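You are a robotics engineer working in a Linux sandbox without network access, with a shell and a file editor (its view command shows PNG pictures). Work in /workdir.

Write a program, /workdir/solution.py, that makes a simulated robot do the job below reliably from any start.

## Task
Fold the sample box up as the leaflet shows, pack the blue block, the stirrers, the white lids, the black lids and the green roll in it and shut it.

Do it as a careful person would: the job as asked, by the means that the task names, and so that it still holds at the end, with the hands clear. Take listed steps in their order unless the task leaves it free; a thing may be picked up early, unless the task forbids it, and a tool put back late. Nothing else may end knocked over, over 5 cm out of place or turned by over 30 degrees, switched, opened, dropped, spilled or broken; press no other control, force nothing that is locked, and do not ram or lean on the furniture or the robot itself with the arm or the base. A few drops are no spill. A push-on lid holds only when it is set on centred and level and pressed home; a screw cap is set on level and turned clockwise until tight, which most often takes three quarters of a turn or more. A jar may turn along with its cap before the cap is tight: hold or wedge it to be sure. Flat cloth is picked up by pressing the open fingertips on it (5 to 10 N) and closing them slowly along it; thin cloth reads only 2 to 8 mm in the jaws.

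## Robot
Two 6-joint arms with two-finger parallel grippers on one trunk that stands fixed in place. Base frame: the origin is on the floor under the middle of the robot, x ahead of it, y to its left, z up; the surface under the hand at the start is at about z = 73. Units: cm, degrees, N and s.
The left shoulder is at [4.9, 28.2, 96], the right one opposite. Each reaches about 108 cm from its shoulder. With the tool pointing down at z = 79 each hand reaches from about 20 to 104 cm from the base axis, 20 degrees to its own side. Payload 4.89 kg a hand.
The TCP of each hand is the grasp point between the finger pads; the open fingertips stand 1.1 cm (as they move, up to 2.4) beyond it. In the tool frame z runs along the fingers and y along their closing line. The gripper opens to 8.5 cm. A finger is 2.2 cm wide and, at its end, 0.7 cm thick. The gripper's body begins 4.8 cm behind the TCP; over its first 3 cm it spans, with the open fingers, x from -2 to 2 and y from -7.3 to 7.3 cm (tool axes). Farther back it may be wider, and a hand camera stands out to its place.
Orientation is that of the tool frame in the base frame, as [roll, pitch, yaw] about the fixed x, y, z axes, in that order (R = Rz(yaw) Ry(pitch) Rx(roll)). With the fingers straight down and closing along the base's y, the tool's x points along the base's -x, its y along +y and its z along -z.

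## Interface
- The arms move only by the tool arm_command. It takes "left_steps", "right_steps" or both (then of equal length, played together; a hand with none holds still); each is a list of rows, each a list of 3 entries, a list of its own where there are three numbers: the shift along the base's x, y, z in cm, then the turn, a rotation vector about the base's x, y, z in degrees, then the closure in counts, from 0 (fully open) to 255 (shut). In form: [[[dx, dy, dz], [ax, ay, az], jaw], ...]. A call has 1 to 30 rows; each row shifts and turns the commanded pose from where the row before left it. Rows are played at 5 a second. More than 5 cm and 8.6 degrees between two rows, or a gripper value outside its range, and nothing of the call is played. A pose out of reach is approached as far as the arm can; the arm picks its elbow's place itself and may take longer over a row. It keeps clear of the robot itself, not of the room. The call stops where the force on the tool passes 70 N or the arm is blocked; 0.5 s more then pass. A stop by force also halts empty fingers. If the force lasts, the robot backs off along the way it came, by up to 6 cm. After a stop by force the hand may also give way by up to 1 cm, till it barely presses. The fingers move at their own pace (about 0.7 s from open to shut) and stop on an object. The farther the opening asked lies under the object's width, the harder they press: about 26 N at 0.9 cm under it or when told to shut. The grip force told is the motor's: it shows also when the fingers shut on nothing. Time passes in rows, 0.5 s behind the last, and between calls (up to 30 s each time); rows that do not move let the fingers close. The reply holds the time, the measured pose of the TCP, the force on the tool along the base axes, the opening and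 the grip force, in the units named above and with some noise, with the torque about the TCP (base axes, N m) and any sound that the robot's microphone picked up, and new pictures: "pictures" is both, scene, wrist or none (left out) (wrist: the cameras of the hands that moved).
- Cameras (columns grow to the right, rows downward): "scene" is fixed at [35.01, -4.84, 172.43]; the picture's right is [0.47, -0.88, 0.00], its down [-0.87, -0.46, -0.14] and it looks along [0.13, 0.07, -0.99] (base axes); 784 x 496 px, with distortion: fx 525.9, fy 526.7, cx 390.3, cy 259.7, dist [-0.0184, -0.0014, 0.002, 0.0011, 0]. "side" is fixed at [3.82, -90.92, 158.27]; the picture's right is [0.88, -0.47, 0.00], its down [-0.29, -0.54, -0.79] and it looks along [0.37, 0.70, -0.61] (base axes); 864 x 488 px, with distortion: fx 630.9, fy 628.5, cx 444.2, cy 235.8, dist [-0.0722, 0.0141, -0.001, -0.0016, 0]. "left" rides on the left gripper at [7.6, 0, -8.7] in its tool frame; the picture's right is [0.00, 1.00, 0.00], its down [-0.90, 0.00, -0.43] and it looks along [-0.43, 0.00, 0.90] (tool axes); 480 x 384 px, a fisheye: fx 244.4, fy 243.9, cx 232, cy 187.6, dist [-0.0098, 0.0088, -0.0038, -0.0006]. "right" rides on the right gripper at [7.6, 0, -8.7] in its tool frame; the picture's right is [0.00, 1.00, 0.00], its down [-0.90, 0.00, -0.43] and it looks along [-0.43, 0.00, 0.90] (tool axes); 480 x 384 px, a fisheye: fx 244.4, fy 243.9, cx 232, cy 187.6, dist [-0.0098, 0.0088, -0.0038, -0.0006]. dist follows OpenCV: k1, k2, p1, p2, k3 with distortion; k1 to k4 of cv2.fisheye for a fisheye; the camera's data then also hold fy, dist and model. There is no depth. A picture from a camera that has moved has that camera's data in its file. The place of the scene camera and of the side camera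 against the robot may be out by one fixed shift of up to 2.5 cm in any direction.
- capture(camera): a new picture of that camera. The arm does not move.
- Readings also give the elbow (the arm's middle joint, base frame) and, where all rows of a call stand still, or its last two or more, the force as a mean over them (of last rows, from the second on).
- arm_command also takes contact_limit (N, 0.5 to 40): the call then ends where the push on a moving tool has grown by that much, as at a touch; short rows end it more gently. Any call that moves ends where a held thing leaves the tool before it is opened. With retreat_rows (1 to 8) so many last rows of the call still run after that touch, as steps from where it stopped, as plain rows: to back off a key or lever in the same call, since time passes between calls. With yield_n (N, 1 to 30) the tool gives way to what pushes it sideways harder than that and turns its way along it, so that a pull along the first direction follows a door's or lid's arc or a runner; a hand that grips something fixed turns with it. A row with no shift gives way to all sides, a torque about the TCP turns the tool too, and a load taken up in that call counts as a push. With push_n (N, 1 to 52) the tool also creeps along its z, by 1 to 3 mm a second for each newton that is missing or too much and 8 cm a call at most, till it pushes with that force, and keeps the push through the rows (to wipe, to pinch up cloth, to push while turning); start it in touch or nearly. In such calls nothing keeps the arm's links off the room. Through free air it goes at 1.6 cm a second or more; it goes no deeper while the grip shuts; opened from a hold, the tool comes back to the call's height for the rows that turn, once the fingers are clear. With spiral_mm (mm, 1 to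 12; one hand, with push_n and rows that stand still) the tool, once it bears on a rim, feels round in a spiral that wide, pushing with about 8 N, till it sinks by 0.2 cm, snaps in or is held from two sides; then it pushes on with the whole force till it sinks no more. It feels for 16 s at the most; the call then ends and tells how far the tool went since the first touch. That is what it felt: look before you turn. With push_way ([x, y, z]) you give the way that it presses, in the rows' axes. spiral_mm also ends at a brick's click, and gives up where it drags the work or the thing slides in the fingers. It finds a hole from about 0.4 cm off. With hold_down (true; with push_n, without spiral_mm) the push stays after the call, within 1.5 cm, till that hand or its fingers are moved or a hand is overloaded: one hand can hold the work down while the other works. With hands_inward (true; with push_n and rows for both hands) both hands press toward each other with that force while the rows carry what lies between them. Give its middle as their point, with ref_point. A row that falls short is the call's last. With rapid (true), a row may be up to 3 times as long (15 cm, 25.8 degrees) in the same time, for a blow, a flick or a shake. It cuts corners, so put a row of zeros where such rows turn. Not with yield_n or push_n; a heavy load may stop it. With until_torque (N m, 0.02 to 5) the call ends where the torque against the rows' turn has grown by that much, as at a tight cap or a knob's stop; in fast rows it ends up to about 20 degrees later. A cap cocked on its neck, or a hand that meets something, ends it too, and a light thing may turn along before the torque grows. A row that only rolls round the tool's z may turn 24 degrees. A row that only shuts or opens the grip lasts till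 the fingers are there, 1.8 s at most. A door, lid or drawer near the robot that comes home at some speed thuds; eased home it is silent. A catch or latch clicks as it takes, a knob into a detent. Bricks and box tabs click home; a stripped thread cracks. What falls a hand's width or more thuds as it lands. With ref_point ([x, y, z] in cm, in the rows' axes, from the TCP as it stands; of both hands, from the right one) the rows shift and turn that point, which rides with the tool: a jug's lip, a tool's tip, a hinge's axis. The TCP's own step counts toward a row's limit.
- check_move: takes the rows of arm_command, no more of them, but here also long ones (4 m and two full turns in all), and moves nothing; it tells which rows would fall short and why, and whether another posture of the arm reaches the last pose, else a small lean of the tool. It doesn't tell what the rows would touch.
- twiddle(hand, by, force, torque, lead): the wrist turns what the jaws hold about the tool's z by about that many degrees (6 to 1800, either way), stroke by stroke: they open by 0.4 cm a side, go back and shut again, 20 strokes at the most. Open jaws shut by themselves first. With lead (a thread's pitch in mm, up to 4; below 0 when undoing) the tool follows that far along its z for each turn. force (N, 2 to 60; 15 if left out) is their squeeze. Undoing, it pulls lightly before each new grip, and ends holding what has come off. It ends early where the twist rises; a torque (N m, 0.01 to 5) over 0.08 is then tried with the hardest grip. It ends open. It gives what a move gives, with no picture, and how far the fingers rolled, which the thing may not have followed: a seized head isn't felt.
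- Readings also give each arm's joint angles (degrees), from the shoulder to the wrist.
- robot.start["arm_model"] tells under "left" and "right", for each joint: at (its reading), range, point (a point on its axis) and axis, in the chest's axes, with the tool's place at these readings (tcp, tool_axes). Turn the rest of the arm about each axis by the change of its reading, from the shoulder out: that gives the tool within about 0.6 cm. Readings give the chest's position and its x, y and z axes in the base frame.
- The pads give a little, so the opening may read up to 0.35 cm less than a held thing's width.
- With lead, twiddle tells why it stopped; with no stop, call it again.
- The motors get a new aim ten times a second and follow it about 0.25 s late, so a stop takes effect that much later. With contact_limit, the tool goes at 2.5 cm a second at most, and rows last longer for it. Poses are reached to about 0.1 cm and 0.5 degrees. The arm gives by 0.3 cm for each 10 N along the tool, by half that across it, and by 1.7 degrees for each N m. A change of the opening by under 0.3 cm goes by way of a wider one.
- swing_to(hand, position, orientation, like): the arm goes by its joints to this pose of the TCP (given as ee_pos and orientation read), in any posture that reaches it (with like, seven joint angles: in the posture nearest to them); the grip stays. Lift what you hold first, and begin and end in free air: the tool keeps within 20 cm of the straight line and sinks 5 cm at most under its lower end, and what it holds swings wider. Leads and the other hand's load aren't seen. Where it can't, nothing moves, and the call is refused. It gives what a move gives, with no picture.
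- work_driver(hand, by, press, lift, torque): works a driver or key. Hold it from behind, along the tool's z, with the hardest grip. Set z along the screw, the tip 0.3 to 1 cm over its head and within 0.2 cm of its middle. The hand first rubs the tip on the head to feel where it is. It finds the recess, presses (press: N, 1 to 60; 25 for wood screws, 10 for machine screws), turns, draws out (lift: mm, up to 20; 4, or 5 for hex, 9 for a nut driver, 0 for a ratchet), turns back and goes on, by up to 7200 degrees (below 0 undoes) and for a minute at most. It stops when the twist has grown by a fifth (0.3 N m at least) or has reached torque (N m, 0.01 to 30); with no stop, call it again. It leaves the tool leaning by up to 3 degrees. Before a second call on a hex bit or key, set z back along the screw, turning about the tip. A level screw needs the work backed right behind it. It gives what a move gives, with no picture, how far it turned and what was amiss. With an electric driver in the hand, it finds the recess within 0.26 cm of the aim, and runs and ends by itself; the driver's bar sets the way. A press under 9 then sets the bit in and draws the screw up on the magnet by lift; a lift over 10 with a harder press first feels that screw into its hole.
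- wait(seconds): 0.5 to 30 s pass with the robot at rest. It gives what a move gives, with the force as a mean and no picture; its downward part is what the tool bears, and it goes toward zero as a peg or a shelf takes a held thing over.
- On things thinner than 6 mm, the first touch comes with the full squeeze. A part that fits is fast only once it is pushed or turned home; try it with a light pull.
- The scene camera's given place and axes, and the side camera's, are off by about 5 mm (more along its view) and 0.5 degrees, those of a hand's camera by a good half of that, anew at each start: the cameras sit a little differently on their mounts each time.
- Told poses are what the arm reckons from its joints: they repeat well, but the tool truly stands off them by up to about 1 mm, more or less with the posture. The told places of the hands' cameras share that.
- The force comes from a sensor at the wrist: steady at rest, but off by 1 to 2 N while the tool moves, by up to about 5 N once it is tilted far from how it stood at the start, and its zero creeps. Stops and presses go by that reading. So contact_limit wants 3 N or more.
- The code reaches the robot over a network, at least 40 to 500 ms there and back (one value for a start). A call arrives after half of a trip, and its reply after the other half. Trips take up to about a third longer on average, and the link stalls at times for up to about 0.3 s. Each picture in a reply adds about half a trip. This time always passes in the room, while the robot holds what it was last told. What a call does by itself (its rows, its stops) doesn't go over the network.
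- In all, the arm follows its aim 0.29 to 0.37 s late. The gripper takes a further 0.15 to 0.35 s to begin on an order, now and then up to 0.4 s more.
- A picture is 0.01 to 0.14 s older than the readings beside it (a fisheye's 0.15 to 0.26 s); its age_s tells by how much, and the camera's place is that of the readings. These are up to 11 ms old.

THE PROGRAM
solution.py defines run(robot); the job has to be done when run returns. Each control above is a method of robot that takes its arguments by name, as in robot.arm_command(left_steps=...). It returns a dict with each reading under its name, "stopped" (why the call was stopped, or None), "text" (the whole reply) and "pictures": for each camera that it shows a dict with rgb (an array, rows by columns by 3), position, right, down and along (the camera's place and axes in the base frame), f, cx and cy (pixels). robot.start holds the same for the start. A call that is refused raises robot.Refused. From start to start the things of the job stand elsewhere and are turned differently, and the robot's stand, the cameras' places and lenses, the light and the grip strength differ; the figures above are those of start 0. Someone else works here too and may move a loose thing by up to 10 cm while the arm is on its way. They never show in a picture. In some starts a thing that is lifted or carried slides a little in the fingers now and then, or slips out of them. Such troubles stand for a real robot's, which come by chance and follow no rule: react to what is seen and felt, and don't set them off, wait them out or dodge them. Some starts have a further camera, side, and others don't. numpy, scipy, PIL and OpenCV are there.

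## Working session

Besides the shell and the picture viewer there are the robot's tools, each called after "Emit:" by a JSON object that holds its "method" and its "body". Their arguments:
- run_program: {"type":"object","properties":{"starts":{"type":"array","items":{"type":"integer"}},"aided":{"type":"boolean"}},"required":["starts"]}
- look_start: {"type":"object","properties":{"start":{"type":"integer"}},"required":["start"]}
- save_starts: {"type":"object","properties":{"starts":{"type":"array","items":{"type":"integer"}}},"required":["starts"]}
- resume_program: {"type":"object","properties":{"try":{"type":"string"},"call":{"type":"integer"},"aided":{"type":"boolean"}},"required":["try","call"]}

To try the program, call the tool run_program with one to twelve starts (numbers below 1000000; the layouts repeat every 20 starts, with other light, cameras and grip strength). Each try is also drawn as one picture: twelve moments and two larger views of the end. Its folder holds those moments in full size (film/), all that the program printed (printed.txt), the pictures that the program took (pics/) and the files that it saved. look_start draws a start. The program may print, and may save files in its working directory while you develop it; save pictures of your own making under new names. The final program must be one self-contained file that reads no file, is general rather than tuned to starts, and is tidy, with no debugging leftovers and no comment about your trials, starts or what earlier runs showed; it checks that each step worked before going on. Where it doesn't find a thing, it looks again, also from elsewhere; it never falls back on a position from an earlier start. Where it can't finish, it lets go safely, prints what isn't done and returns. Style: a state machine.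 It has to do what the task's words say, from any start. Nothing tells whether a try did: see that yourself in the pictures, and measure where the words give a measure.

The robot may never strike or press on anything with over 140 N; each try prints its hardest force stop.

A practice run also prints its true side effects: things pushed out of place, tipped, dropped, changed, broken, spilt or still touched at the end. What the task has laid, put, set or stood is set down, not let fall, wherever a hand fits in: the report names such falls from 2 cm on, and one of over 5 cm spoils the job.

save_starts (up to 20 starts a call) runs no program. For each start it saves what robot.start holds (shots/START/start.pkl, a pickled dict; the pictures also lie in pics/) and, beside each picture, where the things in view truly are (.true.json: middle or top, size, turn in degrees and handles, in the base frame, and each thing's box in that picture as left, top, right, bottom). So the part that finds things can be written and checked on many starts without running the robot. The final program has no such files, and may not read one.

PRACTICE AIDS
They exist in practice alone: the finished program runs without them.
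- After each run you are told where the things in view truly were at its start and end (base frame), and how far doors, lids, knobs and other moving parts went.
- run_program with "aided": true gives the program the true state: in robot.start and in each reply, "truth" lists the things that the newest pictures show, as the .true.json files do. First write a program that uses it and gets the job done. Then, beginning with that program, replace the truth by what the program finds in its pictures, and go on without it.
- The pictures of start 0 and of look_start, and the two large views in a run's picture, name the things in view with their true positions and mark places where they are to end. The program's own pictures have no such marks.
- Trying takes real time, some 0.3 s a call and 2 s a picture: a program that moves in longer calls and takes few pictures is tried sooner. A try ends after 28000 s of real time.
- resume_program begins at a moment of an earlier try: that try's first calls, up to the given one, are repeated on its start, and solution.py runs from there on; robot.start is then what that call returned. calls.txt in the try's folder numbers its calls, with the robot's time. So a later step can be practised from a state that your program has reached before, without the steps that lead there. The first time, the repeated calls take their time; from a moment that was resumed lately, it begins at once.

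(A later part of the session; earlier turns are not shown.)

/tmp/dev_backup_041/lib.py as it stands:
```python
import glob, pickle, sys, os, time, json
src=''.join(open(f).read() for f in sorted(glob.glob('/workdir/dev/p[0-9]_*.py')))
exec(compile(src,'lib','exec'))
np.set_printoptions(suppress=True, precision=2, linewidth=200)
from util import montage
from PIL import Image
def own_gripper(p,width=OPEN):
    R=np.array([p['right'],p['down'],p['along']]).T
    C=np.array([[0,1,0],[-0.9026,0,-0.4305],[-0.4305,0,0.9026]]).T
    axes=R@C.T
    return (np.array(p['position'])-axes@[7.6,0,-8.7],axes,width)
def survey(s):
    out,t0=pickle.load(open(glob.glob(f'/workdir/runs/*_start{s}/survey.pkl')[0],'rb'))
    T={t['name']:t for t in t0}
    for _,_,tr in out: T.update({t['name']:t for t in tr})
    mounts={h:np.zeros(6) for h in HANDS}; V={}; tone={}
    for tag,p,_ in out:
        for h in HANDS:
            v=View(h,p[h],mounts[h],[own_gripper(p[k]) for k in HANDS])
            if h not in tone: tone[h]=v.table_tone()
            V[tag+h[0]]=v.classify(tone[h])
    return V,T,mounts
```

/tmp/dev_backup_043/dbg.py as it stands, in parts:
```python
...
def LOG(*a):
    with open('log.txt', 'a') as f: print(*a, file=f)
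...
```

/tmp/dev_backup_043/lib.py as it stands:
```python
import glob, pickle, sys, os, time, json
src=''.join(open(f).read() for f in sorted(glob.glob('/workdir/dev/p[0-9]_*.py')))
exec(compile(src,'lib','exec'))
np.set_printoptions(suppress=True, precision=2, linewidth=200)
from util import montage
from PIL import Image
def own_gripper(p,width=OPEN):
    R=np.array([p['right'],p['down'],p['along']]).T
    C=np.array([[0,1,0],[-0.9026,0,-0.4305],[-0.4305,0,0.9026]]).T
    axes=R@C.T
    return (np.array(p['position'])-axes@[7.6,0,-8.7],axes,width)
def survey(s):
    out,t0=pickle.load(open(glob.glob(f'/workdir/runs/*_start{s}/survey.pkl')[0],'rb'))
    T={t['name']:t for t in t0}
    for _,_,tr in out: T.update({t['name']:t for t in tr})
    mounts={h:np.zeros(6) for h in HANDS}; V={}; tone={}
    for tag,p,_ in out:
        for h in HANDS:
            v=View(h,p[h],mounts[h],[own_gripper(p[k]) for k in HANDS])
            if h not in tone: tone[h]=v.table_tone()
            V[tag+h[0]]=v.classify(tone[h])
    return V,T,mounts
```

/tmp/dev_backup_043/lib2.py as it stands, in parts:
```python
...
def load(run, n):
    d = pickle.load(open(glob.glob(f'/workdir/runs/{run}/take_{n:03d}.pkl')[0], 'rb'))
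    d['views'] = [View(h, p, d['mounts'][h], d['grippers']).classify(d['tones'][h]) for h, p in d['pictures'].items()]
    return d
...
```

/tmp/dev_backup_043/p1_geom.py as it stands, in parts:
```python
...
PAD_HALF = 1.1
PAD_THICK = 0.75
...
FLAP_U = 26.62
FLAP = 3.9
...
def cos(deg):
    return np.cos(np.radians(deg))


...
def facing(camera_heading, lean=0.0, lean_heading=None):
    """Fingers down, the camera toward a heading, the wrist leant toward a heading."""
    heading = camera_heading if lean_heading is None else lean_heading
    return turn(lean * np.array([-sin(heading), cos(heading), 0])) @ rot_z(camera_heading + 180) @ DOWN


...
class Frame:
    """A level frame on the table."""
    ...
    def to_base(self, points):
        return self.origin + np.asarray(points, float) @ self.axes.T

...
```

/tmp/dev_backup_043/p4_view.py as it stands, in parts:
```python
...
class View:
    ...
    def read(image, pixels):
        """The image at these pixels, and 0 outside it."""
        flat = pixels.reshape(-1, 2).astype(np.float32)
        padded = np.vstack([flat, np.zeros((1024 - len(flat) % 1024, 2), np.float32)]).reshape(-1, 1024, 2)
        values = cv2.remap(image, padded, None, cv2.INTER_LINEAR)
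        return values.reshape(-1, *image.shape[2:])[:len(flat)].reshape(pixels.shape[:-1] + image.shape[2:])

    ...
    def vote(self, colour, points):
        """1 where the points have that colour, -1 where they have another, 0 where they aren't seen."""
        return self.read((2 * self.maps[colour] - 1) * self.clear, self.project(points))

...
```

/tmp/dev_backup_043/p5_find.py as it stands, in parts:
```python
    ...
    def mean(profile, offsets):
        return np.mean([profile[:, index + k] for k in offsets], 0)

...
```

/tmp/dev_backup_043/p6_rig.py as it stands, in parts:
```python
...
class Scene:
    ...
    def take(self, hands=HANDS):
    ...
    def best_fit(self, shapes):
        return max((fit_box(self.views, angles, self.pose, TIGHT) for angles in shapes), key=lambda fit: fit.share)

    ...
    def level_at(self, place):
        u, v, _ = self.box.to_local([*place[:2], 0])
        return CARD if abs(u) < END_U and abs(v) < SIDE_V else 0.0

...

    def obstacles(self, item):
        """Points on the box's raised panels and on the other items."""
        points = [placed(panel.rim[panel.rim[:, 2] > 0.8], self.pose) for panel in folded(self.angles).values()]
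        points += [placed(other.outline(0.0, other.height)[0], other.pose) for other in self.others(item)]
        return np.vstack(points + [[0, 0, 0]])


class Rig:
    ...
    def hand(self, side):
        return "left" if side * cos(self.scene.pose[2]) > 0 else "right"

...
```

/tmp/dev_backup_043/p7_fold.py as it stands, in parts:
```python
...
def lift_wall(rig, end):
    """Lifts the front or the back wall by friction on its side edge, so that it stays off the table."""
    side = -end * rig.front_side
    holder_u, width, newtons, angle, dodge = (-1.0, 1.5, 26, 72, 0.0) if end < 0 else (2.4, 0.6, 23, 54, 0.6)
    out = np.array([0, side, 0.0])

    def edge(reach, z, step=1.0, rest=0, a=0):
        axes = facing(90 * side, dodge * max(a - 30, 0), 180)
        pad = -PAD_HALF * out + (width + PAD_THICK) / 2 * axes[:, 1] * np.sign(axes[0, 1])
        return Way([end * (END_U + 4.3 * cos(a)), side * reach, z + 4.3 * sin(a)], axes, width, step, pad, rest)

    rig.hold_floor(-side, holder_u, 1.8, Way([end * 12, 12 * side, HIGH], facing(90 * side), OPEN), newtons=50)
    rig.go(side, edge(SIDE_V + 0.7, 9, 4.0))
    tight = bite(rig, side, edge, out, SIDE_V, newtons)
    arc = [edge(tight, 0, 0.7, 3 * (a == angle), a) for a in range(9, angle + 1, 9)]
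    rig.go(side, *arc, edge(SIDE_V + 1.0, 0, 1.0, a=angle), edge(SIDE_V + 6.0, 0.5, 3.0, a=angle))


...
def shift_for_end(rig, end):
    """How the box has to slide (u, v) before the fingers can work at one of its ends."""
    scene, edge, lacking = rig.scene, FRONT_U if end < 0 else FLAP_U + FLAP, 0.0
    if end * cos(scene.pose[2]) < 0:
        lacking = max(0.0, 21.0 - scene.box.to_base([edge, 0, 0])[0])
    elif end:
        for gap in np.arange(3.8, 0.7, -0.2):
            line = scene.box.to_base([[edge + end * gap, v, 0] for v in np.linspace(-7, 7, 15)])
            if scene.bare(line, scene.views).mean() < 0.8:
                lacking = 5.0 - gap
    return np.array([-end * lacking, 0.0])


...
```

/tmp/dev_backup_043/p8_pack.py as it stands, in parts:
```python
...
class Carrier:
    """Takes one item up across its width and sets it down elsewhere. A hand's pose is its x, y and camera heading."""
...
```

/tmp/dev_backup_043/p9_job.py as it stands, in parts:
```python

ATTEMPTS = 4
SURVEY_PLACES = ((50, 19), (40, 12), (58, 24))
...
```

```bash
cd /workdir; for d in runs/044_*; do echo "## $d"; awk '/== FOLD lift the back wall/{p=1} p' $d/log.txt | grep -v 'fit\|check\|crease\|spot\|END' | sed 's/  */ /g; s/ t=[0-9.]*//; s/ tilt0//; s/ RS=.*LBE=[0-9]*//; s/ FW=.. WT=.. IW=..//' | grep -v 'SEE right\|,15\.[0-9]* F\|,9\.[0-9]* F\|,8\.[0-9]* F\|,2\.[45][0-9] F' | cut -c1-110; done
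```

```text
## runs/044_start100
== FOLD lift the back wall (after call 91, cpu 8)
 [93] cl | L 2.49,1.78,0.69 F1,-0,0 w8.53 
 [94] press | L 2.57,1.75,0.34 F-7,4,46 w8.61 
 [98] cl | l 51N | R 11.31,-11.45,0.04 F-0,-1,4 w0.67 
 [99] | l 50N | R 11.41,-10.59,0.05 F2,-19,3 w1.07 
 [100] | l 51N | R 10.69,-10.50,1.93 F0,0,-0 w0.52 stopped in row 6 (right hand): the held thing left the tool
 [101] | l 50N | R 9.65,-9.85,3.34 F3,-1,0 w0.49 
 [102] SEE left box[42.6, -5.8, 73.1] yaw-10.0 BW=6
 [104] | l 49N | R 9.53,-16.69,3.80 F-0,0,-0 w0.52 
== CHECK_FOLD lift the back wall (after call 104, cpu 8)
 [106] SEE left box[42.6, -5.9, 73.1] yaw-10.0 BW=6 LID=-3
== MAKE_ROOM lift the back wall (after call 107, cpu 9)
 [109] cl | R -2.54,-9.69,3.04 F0,1,0 w3.51 
 [110] | R -2.54,-9.68,2.95 F-0,1,1 w0.32 g17 
 [111] SEE left box[42.7, -5.7, 73.2] yaw-11.0 BW=6
 [112] | R -2.57,-9.73,2.97 F0,0,0 w0.32 g15 
 [113] | L 9.02,11.68,16.06 F0,0,-1 w8.53 
 [114] | R -2.65,-9.74,16.08 F-0,1,-0 w2.99 
 [116] SEE left box[38.8, -4.9, 73.1] yaw-11.0 BW=6 LID=-2
== FOLD lift the back wall (after call 117, cpu 9)
 [118] | L 2.47,1.70,5.49 F1,-0,0 w8.53 | R 11.99,-11.96,16.02 F-0,1,-0 w8.53 
 [119] cl | L 2.47,1.70,0.70 F0,-0,0 w8.53 
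 [120] press | L 2.55,1.69,0.33 F-9,1,45 w8.61 
 [124] cl | l 50N | R 11.34,-11.46,0.04 F-3,0,6 w0.67 
 [125] | l 50N | R 11.47,-10.70,0.06 F4,-22,4 w0.67 
 [126] | l 49N | R 9.62,-10.42,2.90 F2,-14,-6 w0.61 
 [127] SEE left box[39.1, -4.8, 73.1] yaw-9.0 BW=62
 [129] | l 49N | R 9.56,-16.69,3.68 F-0,0,0 w0.55 
== CHECK_FOLD lift the back wall (after call 129, cpu 9)
 [131] SEE left box[39.1, -4.8, 73.1] yaw-9.0 BW=16 LID=-2
## runs/044_start112
== FOLD lift the back wall (after call 107, cpu 8)
 [108] | L 2.41,1.76,5.48 F0,-0,1 w8.51 | R 12.03,-11.99,16.05 F-0,0,-0 w8.51 
 [109] cl | L 2.40,1.77,0.62 F0,0,1 w8.51 
 [110] press | L 2.45,1.75,0.37 F-9,2,46 w8.61 
 [114] cl | l 50N | R 11.26,-11.44,-0.02 F-1,-0,2 w0.56 
 [115] | l 50N | R 11.40,-10.63,0.03 F1,-20,4 w0.56 
 [116] | l 49N | R 9.59,-10.35,3.02 F3,-14,-6 w0.61 
 [117] SEE left box[45.4, 2.3, 73.1] yaw-7.0 BW=56
 [119] | l 49N | R 9.52,-16.64,3.86 F-0,1,-1 w0.56 
== CHECK_FOLD lift the back wall (after call 119, cpu 8)
 [121] SEE left box[45.4, 2.3, 73.1] yaw-7.0 BW=14 LID=-2
## runs/044_start113
== FOLD lift the back wall (after call 123, cpu 9)
 [124] | L 2.45,1.77,5.58 F-0,1,1 w8.53 | R 11.96,-11.98,16.06 F-0,0,-0 w8.53 
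 [125] cl | L 2.40,1.76,0.74 F-0,0,1 w8.53 
 [126] press | L 2.46,1.74,0.35 F-10,-7,45 w8.57 
 [130] cl | l 49N | R 11.35,-11.45,0.07 F1,-0,4 w0.63 
 [131] | l 49N | R 11.48,-10.54,0.10 F4,-19,4 w0.63 
 [132] | l 48N | R 11.52,-10.46,0.10 F6,-21,4 w0.63 
 [133] | l 49N | R 9.64,-10.21,2.93 F4,-13,-6 w0.63 
 [134] SEE left box[54.6, 6.0, 73.1] yaw-32.0 BW=56
 [136] | l 48N | R 9.59,-16.70,3.85 F1,-0,-1 w0.63 
== CHECK_FOLD lift the back wall (after call 136, cpu 9)
 [138] SEE left box[54.5, 6.0, 73.1] yaw-32.0 BW=15 LID=-2
## runs/044_start120
== FOLD lift the back wall (after call 91, cpu 8)
 [92] | L 2.42,1.81,5.57 F0,0,0 w8.50 | R 12.01,-12.00,16.01 F-1,0,0 w8.50 
 [93] cl | L 2.31,1.83,0.78 F0,0,0 w8.50 
 [94] press | L 2.44,1.83,0.35 F-10,4,44 w8.62 
 [98] cl | l 51N | R 11.29,-11.41,-0.02 F-2,-0,4 w0.62 
 [99] | l 51N | R 11.36,-10.63,-0.00 F2,-21,4 w0.62 
 [100] | l 50N | R 9.65,-10.42,3.16 F4,-14,-2 w0.70 
 [101] SEE left box[42.6, -6.1, 73.1] yaw-10.0 BW=54
 [103] | l 49N | R 9.54,-16.71,3.76 F-1,1,0 w0.62 
== CHECK_FOLD lift the back wall (after call 103, cpu 8)
 [105] SEE left box[42.6, -6.1, 73.1] yaw-10.0 BW=14 LID=-2
## runs/044_start129
== FOLD lift the back wall (after call 101, cpu 8)
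 [103] cl | L 2.38,1.94,0.78 F-0,1,-0 w8.52 
 [104] press | L 2.42,1.90,0.33 F-10,7,44 w8.60 g2 
 [108] cl | l 50N | R 11.21,-11.45,-0.02 F-1,-1,4 w0.68 
 [109] | l 49N | R 11.31,-10.66,-0.00 F2,-19,3 w0.68 
 [110] | l 49N | R 11.41,-10.61,0.01 F4,-21,2 w0.68 
 [111] | l 48N | R 9.60,-10.34,2.96 F4,-15,-6 w0.72 
 [112] SEE left box[48.1, -2.9, 73.1] yaw4.0 BW=58
 [114] | l 48N | R 9.50,-16.75,3.81 F1,-0,-0 w0.68 
== CHECK_FOLD lift the back wall (after call 114, cpu 8)
 [116] SEE left box[48.1, -2.9, 73.1] yaw4.0 BW=16 LID=-2
```

```bash
cd /workdir && ./S 044_start100 94 101 'SEE\|fit'; python3 - <<'E'
import glob,re
for d in sorted(glob.glob('runs/04[014]_*')+glob.glob('runs/03[6-9]_*')):
    try: L=open(d+'/log.txt').read()
    except: continue
    for m in re.finditer(r'== FOLD (lift the \w+ wall).*?\n(.*?)== CHECK_FOLD(.*?)(?=\n==|\Z)',L,re.S):
        ws=[float(x) for x in re.findall(r' w([012]\.\d\d)',m.group(2))]
        res=re.findall(r'SEE.*?(?:FW|BW)=(\d+)' if 'front' in m.group(1) else r'SEE.*?BW=(\d+)',m.group(3))
        if ws and max(ws)-min(ws)>0.1: print(d[5:],m.group(1)[9:14],ws,res[:1])
E
```

```text
  [94] t=219.7 press | L 2.57,1.75,0.34 F-7,4,46 w8.61 
  [96] t=222.8 | l 51N | R 11.26,-11.38,8.97 F-0,0,-0 w0.72 
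  [97] t=224.0 | l 52N | R 11.29,-11.42,2.49 F-0,0,-0 w0.72 
  [98] t=226.2 cl | l 51N | R 11.31,-11.45,0.04 F-0,-1,4 w0.67 
  [99] t=228.7 | l 50N | R 11.41,-10.59,0.05 F2,-19,3 w1.07 
  [100] t=230.5 | l 51N | R 10.69,-10.50,1.93 F0,0,-0 w0.52 stopped in row 6 (right hand): the held thing left the tool
  [101] t=232.5 | l 50N | R 9.65,-9.85,3.34 F3,-1,0 w0.49 
037_start18 back  [0.73, 0.73, 0.73, 0.17, 0.64] ['13']
041_start11 back  [0.73, 0.73, 0.73, 0.59, 0.59, 0.59] ['12']
044_start100 back  [0.72, 0.72, 0.67, 1.07, 0.52, 0.49, 0.52] ['6']
044_start100 back  [0.67, 0.67, 0.67, 0.67, 0.61, 0.55] ['16']
```

```bash
cd /workdir/dev && ls; sed -n 1,25p t16.py
```

```text
avg.pkl
base.py
base2.py
col.py
dbg.py
e1.py
e10.py
e11.py
e12.py
e13.py
e14.py
e15.py
e2.py
e3.py
e4.py
e5.py
e6.py
e7.py
e8.py
e9.py
ends.py
lib.py
lib2.py
old
old_fold.py
opt.py
opt2.py
opt3.py
p1_geom.py
p2_arms.py
p3_model.py
p4_view.py
p5_find.py
p6_rig.py
p7_fold.py
p8_pack.py
p9_job.py
show.py
smoke.py
t1.py
t10.py
t11.py
t12.py
t13.py
t14.py
t15.py
t16.py
t2.py
t3.py
t4.py
t5.py
t6.py
t7.py
t8.py
t9.py
util.py
from lib2 import *
from multiprocessing import Pool
def one(f):
    run, n = f.split('/')[-2], int(f[-7:-4]); d = load(run, n); out = []
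    if not (len(d['views']) == 2 and d['views'][0].position[2] > 110 or d['tag'].startswith(('PACK','CLEAR')) and len(d['views']) == 1): return out
    for it in packing_list():
        t = d['truth'].get(it.name)
        if not t or t['centre'][2] > 73.95 or not it.round: continue
        c = np.array(t['centre'][:2])
        if len(d['views']) == 1 and np.linalg.norm(d['views'][0].position[:2] - c) > 16: continue
        m = max(search_item(v, it, c + [3, 2], 12, 0.0, [])[1] for v in d['views'])
        out.append((round(float(m), 2), it.name, len(d['views']), run, n))
    return out
with Pool(2) as P: res = [r for o in P.map(one, sorted(glob.glob('/workdir/runs/041*/take_*.pkl') + glob.glob('/workdir/runs/0[23]*/take_003.pkl'))) for r in o]
for k in (2, 1): print(len([r for r in res if r[2] == k]), sorted(r for r in res if r[2] == k)[:8])
```

```bash
cd /workdir/dev && cat lib2.py && cat > t17.py <<'E'
from lib2 import *
import re
def gaps(sc, views, rule):
    lack = 0
    for gap in np.arange(3.8, 0.7, -0.2):
        line = sc.to_base([[FLAP_U + FLAP + gap, v, 0] for v in np.linspace(-7, 7, 15)])
        votes = [v.vote("ground", line) for v in views]
        bare = np.max(votes, 0) > 0.2
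        blocked = ~bare if rule == 0 else ~bare & (np.min(votes, 0) < -0.2)
        if blocked.mean() > 0.2: lack = 5 - gap
    return round(lack, 1)
for d in sorted(glob.glob('/workdir/runs/04[014]_*') + glob.glob('/workdir/runs/037_*')):
    run = d.split('/')[-1]
    takes = sorted(int(f[-7:-4]) for f in glob.glob(d + '/take_*.pkl'))
    if not takes or takes[0] > 5: continue
    wide = load(run, takes[0]); out = []
    for n in takes:
        raw = pickle.load(open(f'{d}/take_{n:03d}.pkl', 'rb'))
        if len(raw['pictures']) == 2 and raw['tag'] in ('CHECK_FOLD fold the left back ear in', 'MAKE_ROOM lift the back wall', 'CHECK_FOLD lift the back wall'):
            D = load(run, n); t = D['truth']['sample box']; F = Frame(*t['centre'][:2], 73, t['yaw'] + 90)
            if cos(F.yaw) < 0: continue
            for v in wide['views']: v.mount = D['mounts'][v.name]
            out.append(f"{raw['tag'][:5]}{raw['tag'][-4:]} x{F.origin[0]} {gaps(F, D['views'], 0)}/{gaps(F, D['views'], 1)}/{gaps(F, D['views'] + wide['views'], 0)}/{gaps(F, D['views'] + wide['views'], 1)}")
    print(run, ' | '.join(out))
E
python3 t17.py
```

```text
from lib import *
def load(run, n):
    d = pickle.load(open(glob.glob(f'/workdir/runs/{run}/take_{n:03d}.pkl')[0], 'rb'))
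    d['views'] = [View(h, p, d['mounts'][h], d['grippers']).classify(d['tones'][h]) for h, p in d['pictures'].items()]
    return d
TN={'lid flap':'flap','right lid wing':'right wing','left lid wing':'left wing'}
def true_angles(d):
    return {TN.get(k[11:],k[11:]): t['now'] for k,t in d['truth'].items() if k.startswith('sample box ') and 'now' in t}
def true_pose(d):
    b=d['truth']['sample box']; return np.array([*b['centre'][:2], wrap(b['yaw']+90)])
def overlay(view, angles, pose, scale=2, firm_only=False, colour=(255,0,255)):
    im = cv2.resize(np.ascontiguousarray(view.picture['rgb']), None, fx=scale, fy=scale, interpolation=cv2.INTER_CUBIC)
    im[cv2.resize(view.clear, None, fx=scale, fy=scale) < 0.5] //= 2
    if angles is not None:
      for name, p in folded(angles).items():
        pts = (view.project(placed(p.rim, pose)) + 0.5) * scale - 0.5
        cv2.polylines(im, [(pts*16).round().astype(np.int32)], True, colour, 1, cv2.LINE_AA, 4)
    return im
def sheet(ims, path, cols=2):
    h=max(i.shape[0] for i in ims); w=max(i.shape[1] for i in ims); rows=(len(ims)+cols-1)//cols
    S=np.zeros((rows*h,cols*w,3),np.uint8)
    for k,i in enumerate(ims):
        if i.ndim==2: i=np.repeat((np.clip(i,0,1)*255).astype(np.uint8)[...,None],3,2)
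        S[k//cols*h:k//cols*h+i.shape[0],k%cols*w:k%cols*w+i.shape[1]]=i
    Image.fromarray(S).save(path)
037_start15 CHECKr in x47.3 0/0/0/0 | CHECKwall x47.5 0/0/0/0
037_start16 CHECKr in x47.1 0/0/0/0 | CHECKwall x47.3 0/0/0/0
037_start18 CHECKr in x46.7 3.4/3.4/3.4/3.4 | MAKE_wall x44.1 0/0/0/0 | CHECKwall x44.3 0/0/0/0
037_start19 CHECKr in x47.5 0/0/0/0 | CHECKwall x47.7 0/0/0/0
037_start2 CHECKr in x53.2 0/0/0/0 | CHECKwall x53.4 0/0/0/0
037_start7 
041_start0 CHECKr in x42.6 0/0/0/0 | CHECKwall x42.8 3.2/0/0/0
041_start11 CHECKr in x45.9 0/0/0/0 | CHECKwall x46.1 0/0/0/0
041_start12 CHECKr in x45.2 0/0/0/0 | CHECKwall x45.4 0/0/0/0
041_start14 CHECKr in x45.0 0/0/0/0 | CHECKwall x45.2 1.4/1.4/1.4/1.4
041_start3 CHECKr in x47.0 3.4/3.4/3.4/3.4 | MAKE_wall x44.6 1.2/0/1.2/0 | CHECKwall x44.8 1.4/1.4/1.4/1.4
041_start38 CHECKr in x46.7 3.4/3.4/3.4/3.4 | MAKE_wall x44.1 0/0/0/0 | CHECKwall x44.3 1.2/1.2/1.2/1.2
041_start41 CHECKr in x39.7 1.8/1.8/1.8/1.8 | MAKE_wall x38.9 1.2/1.2/1.2/1.2 | MAKE_wall x38.5 0/0/0/0 | CHECKwall x38.6 0/0/0/0
041_start47 
041_start5 CHECKr in x56.0 2.8/2.8/2.8/2.8 | MAKE_wall x54.1 1.2/1.2/0/0 | CHECKwall x54.4 1.6/1.4/1.4/1.4
041_start6 CHECKr in x54.5 1.4/1.4/1.4/1.4 | MAKE_wall x54.2 1.6/1.4/1.2/1.2 | MAKE_wall x53.6 0/0/0/0 | CHECKwall x53.8 0/0/0/0
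041_start8 CHECKr in x42.4 0/0/0/0 | CHECKwall x42.6 0/0/0/0
041_start9 CHECKr in x51.9 4.2/4.2/4.2/4.2 | MAKE_wall x48.7 1.2/1.2/0/0 | CHECKwall x48.9 1.4/1.4/1.4/1.4
044_start100 CHECKr in x42.4 0/0/0/0 | CHECKwall x42.6 0/0/0/0 | MAKE_wall x38.8 0/0/0/0 | CHECKwall x39.1 0/0/0/0
044_start112 CHECKr in x45.2 0/0/0/0 | CHECKwall x45.4 0/0/0/0
044_start113 CHECKr in x54.2 0/0/0/0 | CHECKwall x54.5 0/0/0/0
044_start120 CHECKr in x42.4 0/0/0/0 | CHECKwall x42.6 0/0/0/0
044_start129 CHECKr in x51.9 4.0/4.0/4.0/4.0 | MAKE_wall x47.9 0/0/0/0 | CHECKwall x48.1 0/0/0/0
```

```bash
cd /workdir/dev && python3 - <<'E'
def sub(f, a, b):
    s = open(f).read(); assert s.count(a) == 1, (f, a, s.count(a)); open(f, 'w').write(s.replace(a, b))
sub('p6_rig.py', '''    def obstacles(self, item):''', '''    def blocked(self, points):
        """Whether the views that show each of the points all show something else than table or card there."""
        votes = np.array([view.vote("ground", points) for view in self.wide_views + self.views])
        return (votes.max(0) <= 0.2) & (votes.min(0) < -0.2)

    def obstacles(self, item):''')
sub('p7_fold.py', "            if scene.bare(line, scene.views).mean() < 0.8:", "            if scene.blocked(line).mean() > 0.2:")
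sub('p7_fold.py', '''    """Lifts the front or the back wall by friction on its side edge, so that it stays off the table."""
    side = -end * rig.front_side
    holder_u, width, newtons, angle, dodge = (-1.0, 1.5, 26, 72, 0.0) if end < 0 else (2.4, 0.6, 23, 54, 0.6)
    out = np.array([0, side, 0.0])

    def edge(reach, z, step=1.0, rest=0, a=0):
        axes = facing(90 * side, dodge * max(a - 30, 0), 180)
        pad = -PAD_HALF * out + (width + PAD_THICK) / 2 * axes[:, 1] * np.sign(axes[0, 1])
''', '''    """Lifts the front or the back wall by friction on its side edge, so that it stays off the table.

    Only one finger may bear on the edge: at the back wall the hand is skewed for that, and leans away from the rising lid.
    """
    side = -end * rig.front_side
    holder_u, width, newtons, angle, skew, dodge = (-1.0, 1.5, 26, 72, 0, 0) if end < 0 else (2.4, 0, 23, 54, 10, 0.6)
    out = np.array([0, side, 0.0])

    def edge(reach, z, step=1.0, rest=0, a=0):
        axes = facing((90 - skew) * side, dodge * max(a - 30, 0), 180)
        pad = (width + PAD_THICK) / 2 * axes[:, 1] * np.sign(axes[0, 1]) - PAD_HALF * axes[:, 0]
''')
sub('p9_job.py', 'ATTEMPTS = 4', 'ATTEMPTS = 5')
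E
python3 - <<'E'
import sys; sys.path.insert(0,'/workdir/dev')
import os; os.chdir('/workdir/dev')
from lib import *
for side in (1,-1):
    for a in (0,54):
        axes = facing((90 - 10) * side, 0.6 * max(a - 30, 0), 180)
        print(side, a, axes[:,0].round(2), (0.375*axes[:,1]*np.sign(axes[0,1]) - 1.1*axes[:,0]).round(2))
E
cat > e16.py <<'E'

_set_down = Carrier.set_down
def set_down(self, pose):
    if self.scene.level_at(pose):
        keep = self.scene.views
        self.scene.take([self.rig.hand(-self.side)]); LOG('    CONFIRM'); self.scene.best_fit([self.scene.angles])
        self.scene.views = keep
    _set_down(self, pose)
Carrier.set_down = set_down
E
cd .. && ./B +e15 +e16
```

```text
1 0 [0.17 0.98 0.  ] [ 0.18 -1.15  0.  ]
1 54 [0.17 0.98 0.04] [ 0.17 -1.15  0.04]
-1 0 [ 0.17 -0.98  0.  ] [ 0.18  1.15 -0.  ]
-1 54 [ 0.17 -0.98  0.04] [0.17 1.15 0.04]
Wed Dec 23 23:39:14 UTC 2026
```

Emit:
{"method": "run_program", "body": {"starts": [100,112,113,129,109,143,145,147,156,158,154,141], "aided": true}}

```text
start 100: the program ran to its end; ended at 684 s after 328 calls; force stops 0; side effects: none; picture: runs/045_start100/film.png
truly, at the start (base frame, cm): sample box middle [42.4, -6.0, 73.1], turned -102.0 degrees; blue block middle [66.7, 11.6, 73.8], turned -81.0 degrees; sample box inside top [42.6, -6.0, 73.3], turned -102.0 degrees; stirrers middle [36.9, -27.6, 73.8], turned 80.0 degrees; white lids middle [37.8, 18.2, 73.8], turned -96.0 degrees; black lids middle [49.9, -29.3, 73.8], turned 23.0 degrees; green roll middle [52.8, 16.2, 73.8], turned -65.0 degrees; brass thumb nut middle [47.7, -50.7, 79.9], turned -90.0 degrees; sample box left back ear middle [54.7, 3.6, 73.1], turned to 0.0 degrees (shut 90.0,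 open 0.0); sample box left side middle [45.0, 5.8, 73.1], turned to 0.0 degrees (shut 90.0, open 0.0); leaflet middle [73.6, -56.5, 86.3], turned -90.0 degrees; sample box right lid wing middle [59.5, -20.9, 73.1], turned to 0.0 degrees (shut 90.0, open 0.0); yellow bridge middle [47.7, -56.5, 78.6], turned -90.0 degrees; rusty wheel middle [39.7, -39.5, 74.1], turned -90.0 degrees; sample box left lid wing middle [64.1, 0.6, 73.1], turned to 0.0 degrees (shut 90.0, open 0.0); folded blue t-shirt middle [48.0, 40.8, 75.9], turned -89.0 degrees
truly, at the end (base frame, cm): sample box middle [43.4, -5.9, 73.1], turned -100.0 degrees; blue block middle [41.2, -6.2, 74.1], turned 7.0 degrees; sample box inside top [43.6, -6.0, 73.3], turned -100.0 degrees; stirrers middle [42.5, -0.8, 74.1], turned 25.0 degrees; white lids middle [41.7, -11.4, 74.1], turned -145.0 degrees; black lids middle [47.7, -3.5, 74.1], turned 11.0 degrees; green roll middle [47.0, -10.1, 74.1], turned -52.0 degrees; sample box right back ear middle [49.5, -14.1, 75.5], turned to 89.6 degrees (shut 90.0, open 0.0); sample box right lid wing middle [42.3, -15.1, 75.9], turned to 90.5 degrees (shut 90.0, open 0.0); sample box lid middle [44.1, -6.0, 77.7], turned to 94.0 degrees (shut 90.0, open 0.0); sample box right side middle [41.8, -15.5, 75.5], turned to 89.7 degrees (shut 90.0, open 0.0); sample box back wall middle [51.1, -7.2, 75.5], turned to 87.4 degrees (shut 90.0, open 0.0); sample box wall top middle [36.2, -4.7, 77.8], turned to 93.2 degrees (shut 90.0, open 0.0); sample box left lid wing middle [45.4, 3.1, 75.9], turned to 90.2 degrees (shut 90.0, open 0.0); sample box left side middle [45.0, 3.6, 75.5], turned to 89.9 degrees (shut 90.0, open 0.0); sample box right front ear middle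 [35.1, -11.4, 75.5], turned to 89.6 degrees (shut 90.0, open 0.0)
truly, parts that move: sample box left back ear turns from 90 (shut) to 0 (open) degrees: 0 at the start, -52.3 to 168 on the way, 89.6 at the end; sample box left side turns from 90 (shut) to 0 (open) degrees: 0 at the start, 0 to 154.1 on the way, 89.9 at the end; sample box right lid wing turns from 90 (shut) to 0 (open) degrees: 0 at the start, -0.6 to 172 on the way, 90.5 at the end; sample box left lid wing turns from 90 (shut) to 0 (open) degrees: 0 at the start, 0 to 168.3 on the way, 90.2 at the end; sample box right back ear turns from 90 (shut) to 0 (open) degrees: 0 at the start, -69.2 to 167.9 on the way, 89.6 at the end; sample box right side turns from 90 (shut) to 0 (open) degrees: 0 at the start, 0 to 159 on the way, 89.7 at the end; sample box back wall turns from 90 (shut) to 0 (open) degrees: -0 at the start, -0 to 87.4 on the way, 87.4 at the end; sample box lid turns from 90 (shut) to 0 (open) degrees: 0 at the start, -2.5 to 94 on the way, 94 at the end
CHECK_FOLD: the back wall rests at 2 degrees
CHECK_FOLD: the back wall rests at 4 degrees
The box is folded, packed and shut.

start 112: the program ran to its end; ended at 672 s after 340 calls; force stops 0; side effects: none; picture: runs/045_start112/film.png
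truly, at the start (base frame, cm): sample box middle [45.1, 2.3, 73.1], turned -100.0 degrees; blue block middle [65.4, 22.5, 73.8], turned 177.0 degrees; sample box inside top [45.3, 2.3, 73.3], turned -100.0 degrees; stirrers middle [46.8, -19.1, 73.8], turned -60.0 degrees; white lids middle [45.7, 23.5, 73.8], turned -85.0 degrees; black lids middle [61.9, -29.7, 73.8], turned 75.0 degrees; green roll middle [55.3, 21.9, 73.8], turned 41.0 degrees; sample box right back ear middle [52.9, -11.2, 73.1], turned to 0.0 degrees (shut 90.0, open 0.0); folded blue t-shirt middle [53.1, 45.8, 75.9], turned -89.0 degrees; sample box right lid wing middle [62.8, -11.8, 73.1], turned to 0.0 degrees (shut 90.0, open 0.0); sample box right side middle [43.1, -9.5, 73.1], turned to 0.0 degrees (shut 90.0, open 0.0); folded red t-shirt middle [53.8, 46.1, 73.9], turned -91.0 degrees; sample box back wall middle [55.0, 0.6, 73.1], turned to -0.0 degrees (shut 90.0, open 0.0); sample box lid middle [64.3, -1.0, 73.1], turned to 0.0 degrees (shut 90.0, open 0.0); sample box left back ear middle [56.9, 12.5, 73.1], turned to 0.0 degrees (shut 90.0, open 0.0); sample box left side middle [47.1, 14.1, 73.1], turned to 0.0 degrees (shut 90.0, open 0.0)
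truly, at the end (base frame, cm): sample box middle [45.7, 2.4, 73.1], turned -96.0 degrees; blue block middle [43.5, 1.9, 74.1], turned -169.0 degrees; sample box inside top [45.9, 2.4, 73.3], turned -96.0 degrees; stirrers middle [44.8, 7.4, 74.1], turned 29.0 degrees; white lids middle [44.4, -3.2, 74.1], turned -130.0 degrees; black lids middle [49.9, 5.2, 74.1], turned 55.0 degrees; green roll middle [49.6, -1.4, 74.1], turned 56.0 degrees; sample box left lid wing middle [47.2, 11.5, 75.7], turned to 91.0 degrees (shut 90.0, open 0.0); sample box left side middle [46.8, 12.0, 75.5], turned to 90.2 degrees (shut 90.0, open 0.0); sample box left back ear middle [53.8, 8.6, 75.5], turned to 89.4 degrees (shut 90.0, open 0.0); sample box right lid wing middle [45.2, -6.8, 75.7], turned to 89.4 degrees (shut 90.0, open 0.0); sample box lid middle [46.4, 2.4, 77.5], turned to 95.0 degrees (shut 90.0, open 0.0); sample box right side middle [44.7, -7.2, 75.5], turned to 89.7 degrees (shut 90.0, open 0.0); sample box right back ear middle [52.3, -5.3, 75.5], turned to 89.4 degrees (shut 90.0, open 0.0); sample box left front ear middle [39.2, 9.9, 75.5], turned to 89.6 degrees (shut 90.0, open 0.0); sample box wall top middle [38.4, 3.2, 77.9], turned to 83.1 degrees (shut 90.0, open 0.0)
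truly, parts that move: sample box right back ear turns from 90 (shut) to 0 (open) degrees: 0 at the start, -50.9 to 166.9 on the way, 89.4 at the end; sample box right lid wing turns from 90 (shut) to 0 (open) degrees: 0 at the start, -0.7 to 170.3 on the way, 89.4 at the end; sample box right side turns from 90 (shut) to 0 (open) degrees: 0 at the start, 0 to 153.7 on the way, 89.7 at the end; sample box back wall turns from 90 (shut) to 0 (open) degrees: -0 at the start, -0 to 55.6 on the way, 8.3 at the end; sample box lid turns from 90 (shut) to 0 (open) degrees: 0 at the start, -2.3 to 95 on the way, 95 at the end; sample box left back ear turns from 90 (shut) to 0 (open) degrees: 0 at the start, -56.8 to 167.2 on the way, 89.4 at the end; sample box left side turns from 90 (shut) to 0 (open) degrees: 0 at the start, 0 to 155.4 on the way, 90.2 at the end; sample box left front ear turns from 90 (shut) to 0 (open) degrees: -0 at the start, -56.8 to 156.2 on the way, 89.6 at the end
CHECK_FOLD: the back wall rests at 0 degrees
CHECK_FOLD: the back wall rests at 4 degrees
The box is folded, packed and shut.

start 113: the program ran to its end; ended at 761 s after 370 calls; force stops 0; side effects: none; picture: runs/045_start113/film.png
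truly, at the start (base frame, cm): sample box middle [54.0, 5.8, 73.1], turned -124.0 degrees; blue block middle [76.3, 25.9, 73.8], turned -97.0 degrees; sample box inside top [54.1, 5.7, 73.3], turned -124.0 degrees; stirrers middle [47.1, -12.8, 73.8], turned -175.0 degrees; white lids middle [45.7, 25.8, 73.8], turned -112.0 degrees; black lids middle [45.0, -28.0, 73.8], turned 34.0 degrees; green roll middle [66.6, 24.4, 73.8], turned 65.0 degrees; sample box right back ear middle [55.5, -9.8, 73.1], turned to 0.0 degrees (shut 90.0, open 0.0); sample box right lid wing middle [64.2, -14.5, 73.1], turned to 0.0 degrees (shut 90.0, open 0.0); sample box right side middle [47.2, -4.2, 73.1], turned to 0.0 degrees (shut 90.0, open 0.0); sample box back wall middle [62.3, 0.1, 73.1], turned to -0.0 degrees (shut 90.0, open 0.0); folded blue t-shirt middle [63.1, 50.8, 75.9], turned -89.0 degrees; rusty wheel middle [54.7, -29.5, 74.1], turned -90.0 degrees; sample box lid middle [70.1, -5.2, 73.1], turned to 0.0 degrees (shut 90.0, open 0.0); folded red t-shirt middle [63.8, 51.1, 73.9], turned -91.0 degrees; sample box right front ear middle [38.8, 1.6, 73.1], turned to -0.0 degrees (shut 90.0, open 0.0)
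truly, at the end (base frame, cm): sample box middle [54.4, 5.6, 73.1], turned -125.0 degrees; blue block middle [52.1, 6.2, 74.1], turned 162.0 degrees; sample box inside top [54.5, 5.5, 73.3], turned -125.0 degrees; stirrers middle [55.5, 10.5, 74.1], turned 180.0 degrees; white lids middle [50.4, 1.4, 74.1], turned 144.0 degrees; black lids middle [59.0, 5.6, 74.1], turned -16.0 degrees; green roll middle [55.5, 0.0, 74.1], turned 37.0 degrees; sample box wall top middle [48.3, 9.8, 77.9], turned to 83.6 degrees (shut 90.0, open 0.0); sample box left front ear middle [52.2, 15.3, 75.5], turned to 89.6 degrees (shut 90.0, open 0.0); sample box lid middle [54.9, 5.2, 77.8], turned to 93.1 degrees (shut 90.0, open 0.0); sample box lid flap middle [49.0, 9.3, 75.8], turned to 86.5 degrees (shut 90.0, open 0.0); sample box inner wall middle [48.6, 9.6, 75.6], turned to 95.5 degrees (shut 90.0, open 0.0); sample box front wall middle [48.1, 10.0, 75.5], turned to 89.4 degrees (shut 90.0, open 0.0); sample box left lid wing middle [60.0, 12.9, 76.0], turned to 90.5 degrees (shut 90.0, open 0.0); sample box left side middle [59.9, 13.5, 75.5], turned to 90.1 degrees (shut 90.0, open 0.0); rusty wheel middle [54.7, -29.5, 74.1], turned -90.0 degrees
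truly, parts that move: sample box right back ear turns from 90 (shut) to 0 (open) degrees: 0 at the start, -49.8 to 168.7 on the way, 89.7 at the end; sample box right lid wing turns from 90 (shut) to 0 (open) degrees: 0 at the start, 0 to 172 on the way, 90.1 at the end; sample box right side turns from 90 (shut) to 0 (open) degrees: 0 at the start, 0 to 153.3 on the way, 89.5 at the end; sample box back wall turns from 90 (shut) to 0 (open) degrees: -0 at the start, -0 to 81.7 on the way, 10.4 at the end; sample box lid turns from 90 (shut) to 0 (open) degrees: 0 at the start, -2.5 to 93.2 on the way, 93.1 at the end; sample box right front ear turns from 90 (shut) to 0 (open) degrees: -0 at the start, -49.9 to 159 on the way, 89.6 at the end; sample box left front ear turns from 90 (shut) to 0 (open) degrees: -0 at the start, -48.5 to 155.7 on the way, 89.6 at the end; sample box front wall turns from 90 (shut) to 0 (open) degrees: -0 at the start, -0 to 92.9 on the way, 89.4 at the end
CHECK_FOLD: the back wall rests at 0 degrees
CHECK_FOLD: the back wall rests at 1 degrees
CHECK_FOLD: the back wall rests at 4 degrees
The box is folded, packed and shut.

start 129: the program ran to its end; ended at 795 s after 336 calls; force stops 0; side effects: none; picture: runs/045_start129/film.png
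truly, at the start (base frame, cm): sample box middle [51.5, -2.7, 73.1], turned -89.0 degrees; blue block middle [75.1, 20.1, 73.8], turned 71.0 degrees; sample box inside top [51.7, -2.7, 73.3], turned -89.0 degrees; stirrers middle [38.3, -24.1, 73.8], turned 81.0 degrees; white lids middle [39.4, 21.3, 73.8], turned 131.0 degrees; black lids middle [59.1, -23.4, 73.8], turned -46.0 degrees; green roll middle [63.7, 17.4, 73.8], turned 37.0 degrees; sample box left back ear middle [61.2, 9.5, 73.1], turned to 0.0 degrees (shut 90.0, open 0.0); leaflet middle [78.6, -51.5, 86.3], turned -90.0 degrees; sample box left lid wing middle [71.1, 8.8, 73.1], turned to 0.0 degrees (shut 90.0, open 0.0); sample box left side middle [51.2, 9.3, 73.1], turned to 0.0 degrees (shut 90.0, open 0.0); brass thumb nut middle [52.7, -45.7, 79.9], turned -90.0 degrees; folded blue t-shirt middle [53.0, 45.8, 75.9], turned -89.0 degrees; folded red t-shirt middle [53.7, 46.1, 73.9], turned -91.0 degrees; yellow bridge middle [52.7, -51.5, 78.6], turned -90.0 degrees; sample box back wall middle [61.5, -2.4, 73.1], turned to -0.0 degrees (shut 90.0, open 0.0)
truly, at the end (base frame, cm): sample box middle [48.6, -3.2, 73.1], turned -87.0 degrees; blue block middle [46.4, -4.1, 74.1], turned 21.0 degrees; sample box inside top [48.8, -3.2, 73.3], turned -87.0 degrees; stirrers middle [46.6, 1.6, 74.1], turned 38.0 degrees; white lids middle [48.2, -9.1, 74.1], turned 81.0 degrees; black lids middle [52.1, 0.4, 74.1], turned -88.0 degrees; green roll middle [53.0, -6.4, 74.1], turned 63.0 degrees; sample box right lid wing middle [49.6, -12.4, 75.9], turned to 88.8 degrees (shut 90.0, open 0.0); sample box right side middle [49.1, -12.8, 75.5], turned to 89.7 degrees (shut 90.0, open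 0.0); sample box lid middle [49.3, -3.2, 77.7], turned to 94.1 degrees (shut 90.0, open 0.0); sample box right back ear middle [56.3, -9.8, 75.5], turned to 89.8 degrees (shut 90.0, open 0.0); sample box right front ear middle [41.6, -10.4, 75.5], turned to 89.6 degrees (shut 90.0, open 0.0); sample box left lid wing middle [48.5, 5.9, 75.9], turned to 92.3 degrees (shut 90.0, open 0.0); sample box left side middle [48.0, 6.4, 75.5], turned to 90.1 degrees (shut 90.0, open 0.0); sample box wall top middle [41.2, -3.6, 77.8], turned to 93.3 degrees (shut 90.0, open 0.0); sample box left back ear middle [55.5, 4.2, 75.5], turned to 89.5 degrees (shut 90.0, open 0.0)
truly, parts that move: sample box left back ear turns from 90 (shut) to 0 (open) degrees: 0 at the start, -50.6 to 168 on the way, 89.5 at the end; sample box left lid wing turns from 90 (shut) to 0 (open) degrees: 0 at the start, 0 to 170.4 on the way, 92.3 at the end; sample box left side turns from 90 (shut) to 0 (open) degrees: 0 at the start, 0 to 153.6 on the way, 90.1 at the end; sample box back wall turns from 90 (shut) to 0 (open) degrees: -0 at the start, -0.1 to 41.3 on the way, 12.7 at the end; sample box right side turns from 90 (shut) to 0 (open) degrees: 0 at the start, 0 to 152.9 on the way, 89.7 at the end; sample box right front ear turns from 90 (shut) to 0 (open) degrees: -0 at the start, -48.4 to 154.7 on the way, 89.6 at the end; sample box right back ear turns from 90 (shut) to 0 (open) degrees: 0 at the start, -48.3 to 167.7 on the way, 89.8 at the end; sample box left front ear turns from 90 (shut) to 0 (open) degrees: -0 at the start, -50.7 to 155.3 on the way, 89.6 at the end
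CHECK_FOLD: the back wall rests at 0 degrees
CHECK_FOLD: the back wall rests at 2 degrees
The box is folded, packed and shut.

start 109: the program ran to its end; ended at 736 s after 334 calls; force stops 0; side effects: none; picture: runs/045_start109/film.png
truly, at the start (base frame, cm): sample box middle [51.5, -2.7, 73.1], turned -89.0 degrees; blue block middle [75.1, 20.0, 73.8], turned 71.0 degrees; sample box inside top [51.7, -2.7, 73.3], turned -89.0 degrees; stirrers middle [38.3, -24.1, 73.8], turned 81.0 degrees; white lids middle [39.4, 21.3, 73.8], turned 131.0 degrees; black lids middle [59.1, -23.5, 73.8], turned -46.0 degrees; green roll middle [63.7, 17.4, 73.8], turned 37.0 degrees; sample box right back ear middle [61.8, -14.5, 73.1], turned to 0.0 degrees (shut 90.0, open 0.0); sample box right lid wing middle [71.6, -13.2, 73.1], turned to 0.0 degrees (shut 90.0, open 0.0); folded blue t-shirt middle [53.1, 45.8, 75.9], turned -89.0 degrees; sample box right side middle [51.8, -14.7, 73.1], turned to 0.0 degrees (shut 90.0, open 0.0); brass thumb nut middle [52.7, -45.7, 79.9], turned -90.0 degrees; folded red t-shirt middle [53.8, 46.1, 73.9], turned -91.0 degrees; sample box left lid wing middle [71.1, 8.8, 73.1], turned to 0.0 degrees (shut 90.0, open 0.0); rusty wheel middle [44.7, -34.5, 74.1], turned -90.0 degrees; sample box back wall middle [61.5, -2.5, 73.1], turned to -0.0 degrees (shut 90.0, open 0.0)
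truly, at the end (base frame, cm): sample box middle [48.6, -2.8, 73.1], turned -88.0 degrees; blue block middle [46.6, -3.5, 74.1], turned 20.0 degrees; sample box inside top [48.8, -2.8, 73.3], turned -88.0 degrees; stirrers middle [46.9, 2.0, 74.1], turned 37.0 degrees; white lids middle [48.2, -8.5, 74.1], turned 79.0 degrees; black lids middle [52.1, 0.6, 74.1], turned -67.0 degrees; green roll middle [53.1, -5.9, 74.1], turned 61.0 degrees; sample box right lid wing middle [49.4, -11.9, 75.7], turned to 90.2 degrees (shut 90.0, open 0.0); sample box right side middle [49.0, -12.4, 75.5], turned to 89.6 degrees (shut 90.0, open 0.0); sample box right back ear middle [56.3, -9.5, 75.5], turned to 89.5 degrees (shut 90.0, open 0.0); sample box lid middle [49.3, -2.8, 77.5], turned to 94.4 degrees (shut 90.0, open 0.0); sample box left lid wing middle [48.7, 6.4, 75.7], turned to 92.0 degrees (shut 90.0, open 0.0); sample box left side middle [48.3, 6.9, 75.5], turned to 90.1 degrees (shut 90.0, open 0.0); sample box right front ear middle [41.6, -9.8, 75.5], turned to 89.6 degrees (shut 90.0, open 0.0); sample box wall top middle [41.3, -3.1, 77.8], turned to 92.8 degrees (shut 90.0, open 0.0); sample box left back ear middle [55.7, 4.5, 75.5], turned to 90.0 degrees (shut 90.0, open 0.0)
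truly, parts that move: sample box right back ear turns from 90 (shut) to 0 (open) degrees: 0 at the start, -51.9 to 166.3 on the way, 89.5 at the end; sample box right lid wing turns from 90 (shut) to 0 (open) degrees: 0 at the start, 0 to 172 on the way, 90.2 at the end; sample box right side turns from 90 (shut) to 0 (open) degrees: 0 at the start, 0 to 153.9 on the way, 89.6 at the end; sample box left lid wing turns from 90 (shut) to 0 (open) degrees: 0 at the start, -1.8 to 171.7 on the way, 92 at the end; sample box back wall turns from 90 (shut) to 0 (open) degrees: -0 at the start, -0.1 to 81.8 on the way, 10.5 at the end; sample box right front ear turns from 90 (shut) to 0 (open) degrees: -0 at the start, -51.9 to 155.7 on the way, 89.6 at the end; sample box left side turns from 90 (shut) to 0 (open) degrees: 0 at the start, 0 to 152.3 on the way, 90.1 at the end; sample box left front ear turns from 90 (shut) to 0 (open) degrees: -0 at the start, -46.1 to 159.5 on the way, 89.6 at the end
CHECK_FOLD: the back wall rests at 2 degrees
CHECK_FOLD: the back wall rests at 5 degrees
The box is folded, packed and shut.

start 143: the program ran to its end; ended at 788 s after 412 calls; force stops 0; side effects: none; picture: runs/045_start143/film.png
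truly, at the start (base frame, cm): sample box middle [46.7, -6.4, 73.1], turned -105.0 degrees; blue block middle [66.7, 8.3, 73.8], turned -51.0 degrees; sample box inside top [46.8, -6.4, 73.3], turned -105.0 degrees; stirrers middle [47.2, -36.1, 73.8], turned 150.0 degrees; white lids middle [32.8, 12.4, 73.8], turned 165.0 degrees; black lids middle [57.4, -34.9, 73.8], turned 96.0 degrees; green roll middle [42.9, 14.2, 73.8], turned -2.0 degrees; sample box right lid wing middle [62.9, -22.2, 73.1], turned to 0.0 degrees (shut 90.0, open 0.0); folded blue t-shirt middle [48.0, 35.8, 75.9], turned -89.0 degrees; leaflet middle [73.6, -61.5, 86.3], turned -90.0 degrees; folded red t-shirt middle [48.8, 36.1, 73.9], turned -91.0 degrees; sample box left back ear middle [59.4, 2.6, 73.1], turned to 0.0 degrees (shut 90.0, open 0.0); sample box left side middle [49.8, 5.2, 73.1], turned to 0.0 degrees (shut 90.0, open 0.0); brass thumb nut middle [47.7, -55.7, 79.9], turned -90.0 degrees; sample box right back ear middle [53.1, -20.6, 73.1], turned to 0.0 degrees (shut 90.0, open 0.0); sample box left lid wing middle [68.7, -1.0, 73.1], turned to 0.0 degrees (shut 90.0, open 0.0)
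truly, at the end (base frame, cm): sample box middle [44.8, -5.4, 73.1], turned -103.0 degrees; blue block middle [42.5, -5.5, 74.1], turned 4.0 degrees; sample box inside top [45.0, -5.4, 73.3], turned -103.0 degrees; stirrers middle [44.5, -0.1, 74.1], turned -158.0 degrees; black lids middle [49.3, -2.7, 74.1], turned 69.0 degrees; green roll middle [48.1, -9.5, 74.1], turned 37.0 degrees; sample box right back ear middle [50.5, -13.8, 75.5], turned to 89.4 degrees (shut 90.0, open 0.0); sample box right lid wing middle [43.3, -14.4, 75.8], turned to 90.0 degrees (shut 90.0, open 0.0); sample box right side middle [42.7, -14.8, 75.5], turned to 89.7 degrees (shut 90.0, open 0.0); sample box lid middle [45.5, -5.5, 77.6], turned to 94.8 degrees (shut 90.0, open 0.0); sample box back wall middle [52.4, -7.1, 75.5], turned to 87.5 degrees (shut 90.0, open 0.0); sample box left lid wing middle [47.3, 3.5, 75.8], turned to 90.7 degrees (shut 90.0, open 0.0); sample box left side middle [46.9, 4.1, 75.5], turned to 90.1 degrees (shut 90.0, open 0.0); sample box wall top middle [37.7, -3.7, 77.8], turned to 93.6 degrees (shut 90.0, open 0.0); folded blue t-shirt middle [48.0, 35.8, 75.9], turned -89.0 degrees; sample box right front ear middle [36.2, -10.3, 75.5], turned to 89.6 degrees (shut 90.0, open 0.0)
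truly, parts that move: sample box right lid wing turns from 90 (shut) to 0 (open) degrees: 0 at the start, 0 to 172 on the way, 90 at the end; sample box left back ear turns from 90 (shut) to 0 (open) degrees: 0 at the start, -52.2 to 168.6 on the way, 89.4 at the end; sample box left side turns from 90 (shut) to 0 (open) degrees: 0 at the start, 0 to 154.1 on the way, 90.1 at the end; sample box right back ear turns from 90 (shut) to 0 (open) degrees: 0 at the start, -62.8 to 168.2 on the way, 89.4 at the end; sample box left lid wing turns from 90 (shut) to 0 (open) degrees: 0 at the start, 0 to 169.4 on the way, 90.7 at the end; sample box right side turns from 90 (shut) to 0 (open) degrees: 0 at the start, 0 to 157.2 on the way, 89.7 at the end; sample box back wall turns from 90 (shut) to 0 (open) degrees: -0 at the start, -0.1 to 87.5 on the way, 87.5 at the end; sample box left front ear turns from 90 (shut) to 0 (open) degrees: -0 at the start, -52.3 to 155.6 on the way, 89.6 at the end
CHECK_FOLD: the back wall rests at 0 degrees
CHECK_FOLD: the back wall rests at 0 degrees
CHECK_FOLD: the back wall rests at 2 degrees
CHECK_FOLD: the back wall rests at 4 degrees
The box is folded, packed and shut.

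start 145: the program ran to its end; ended at 712 s after 348 calls; force stops 0; side effects: none; picture: runs/045_start145/film.png
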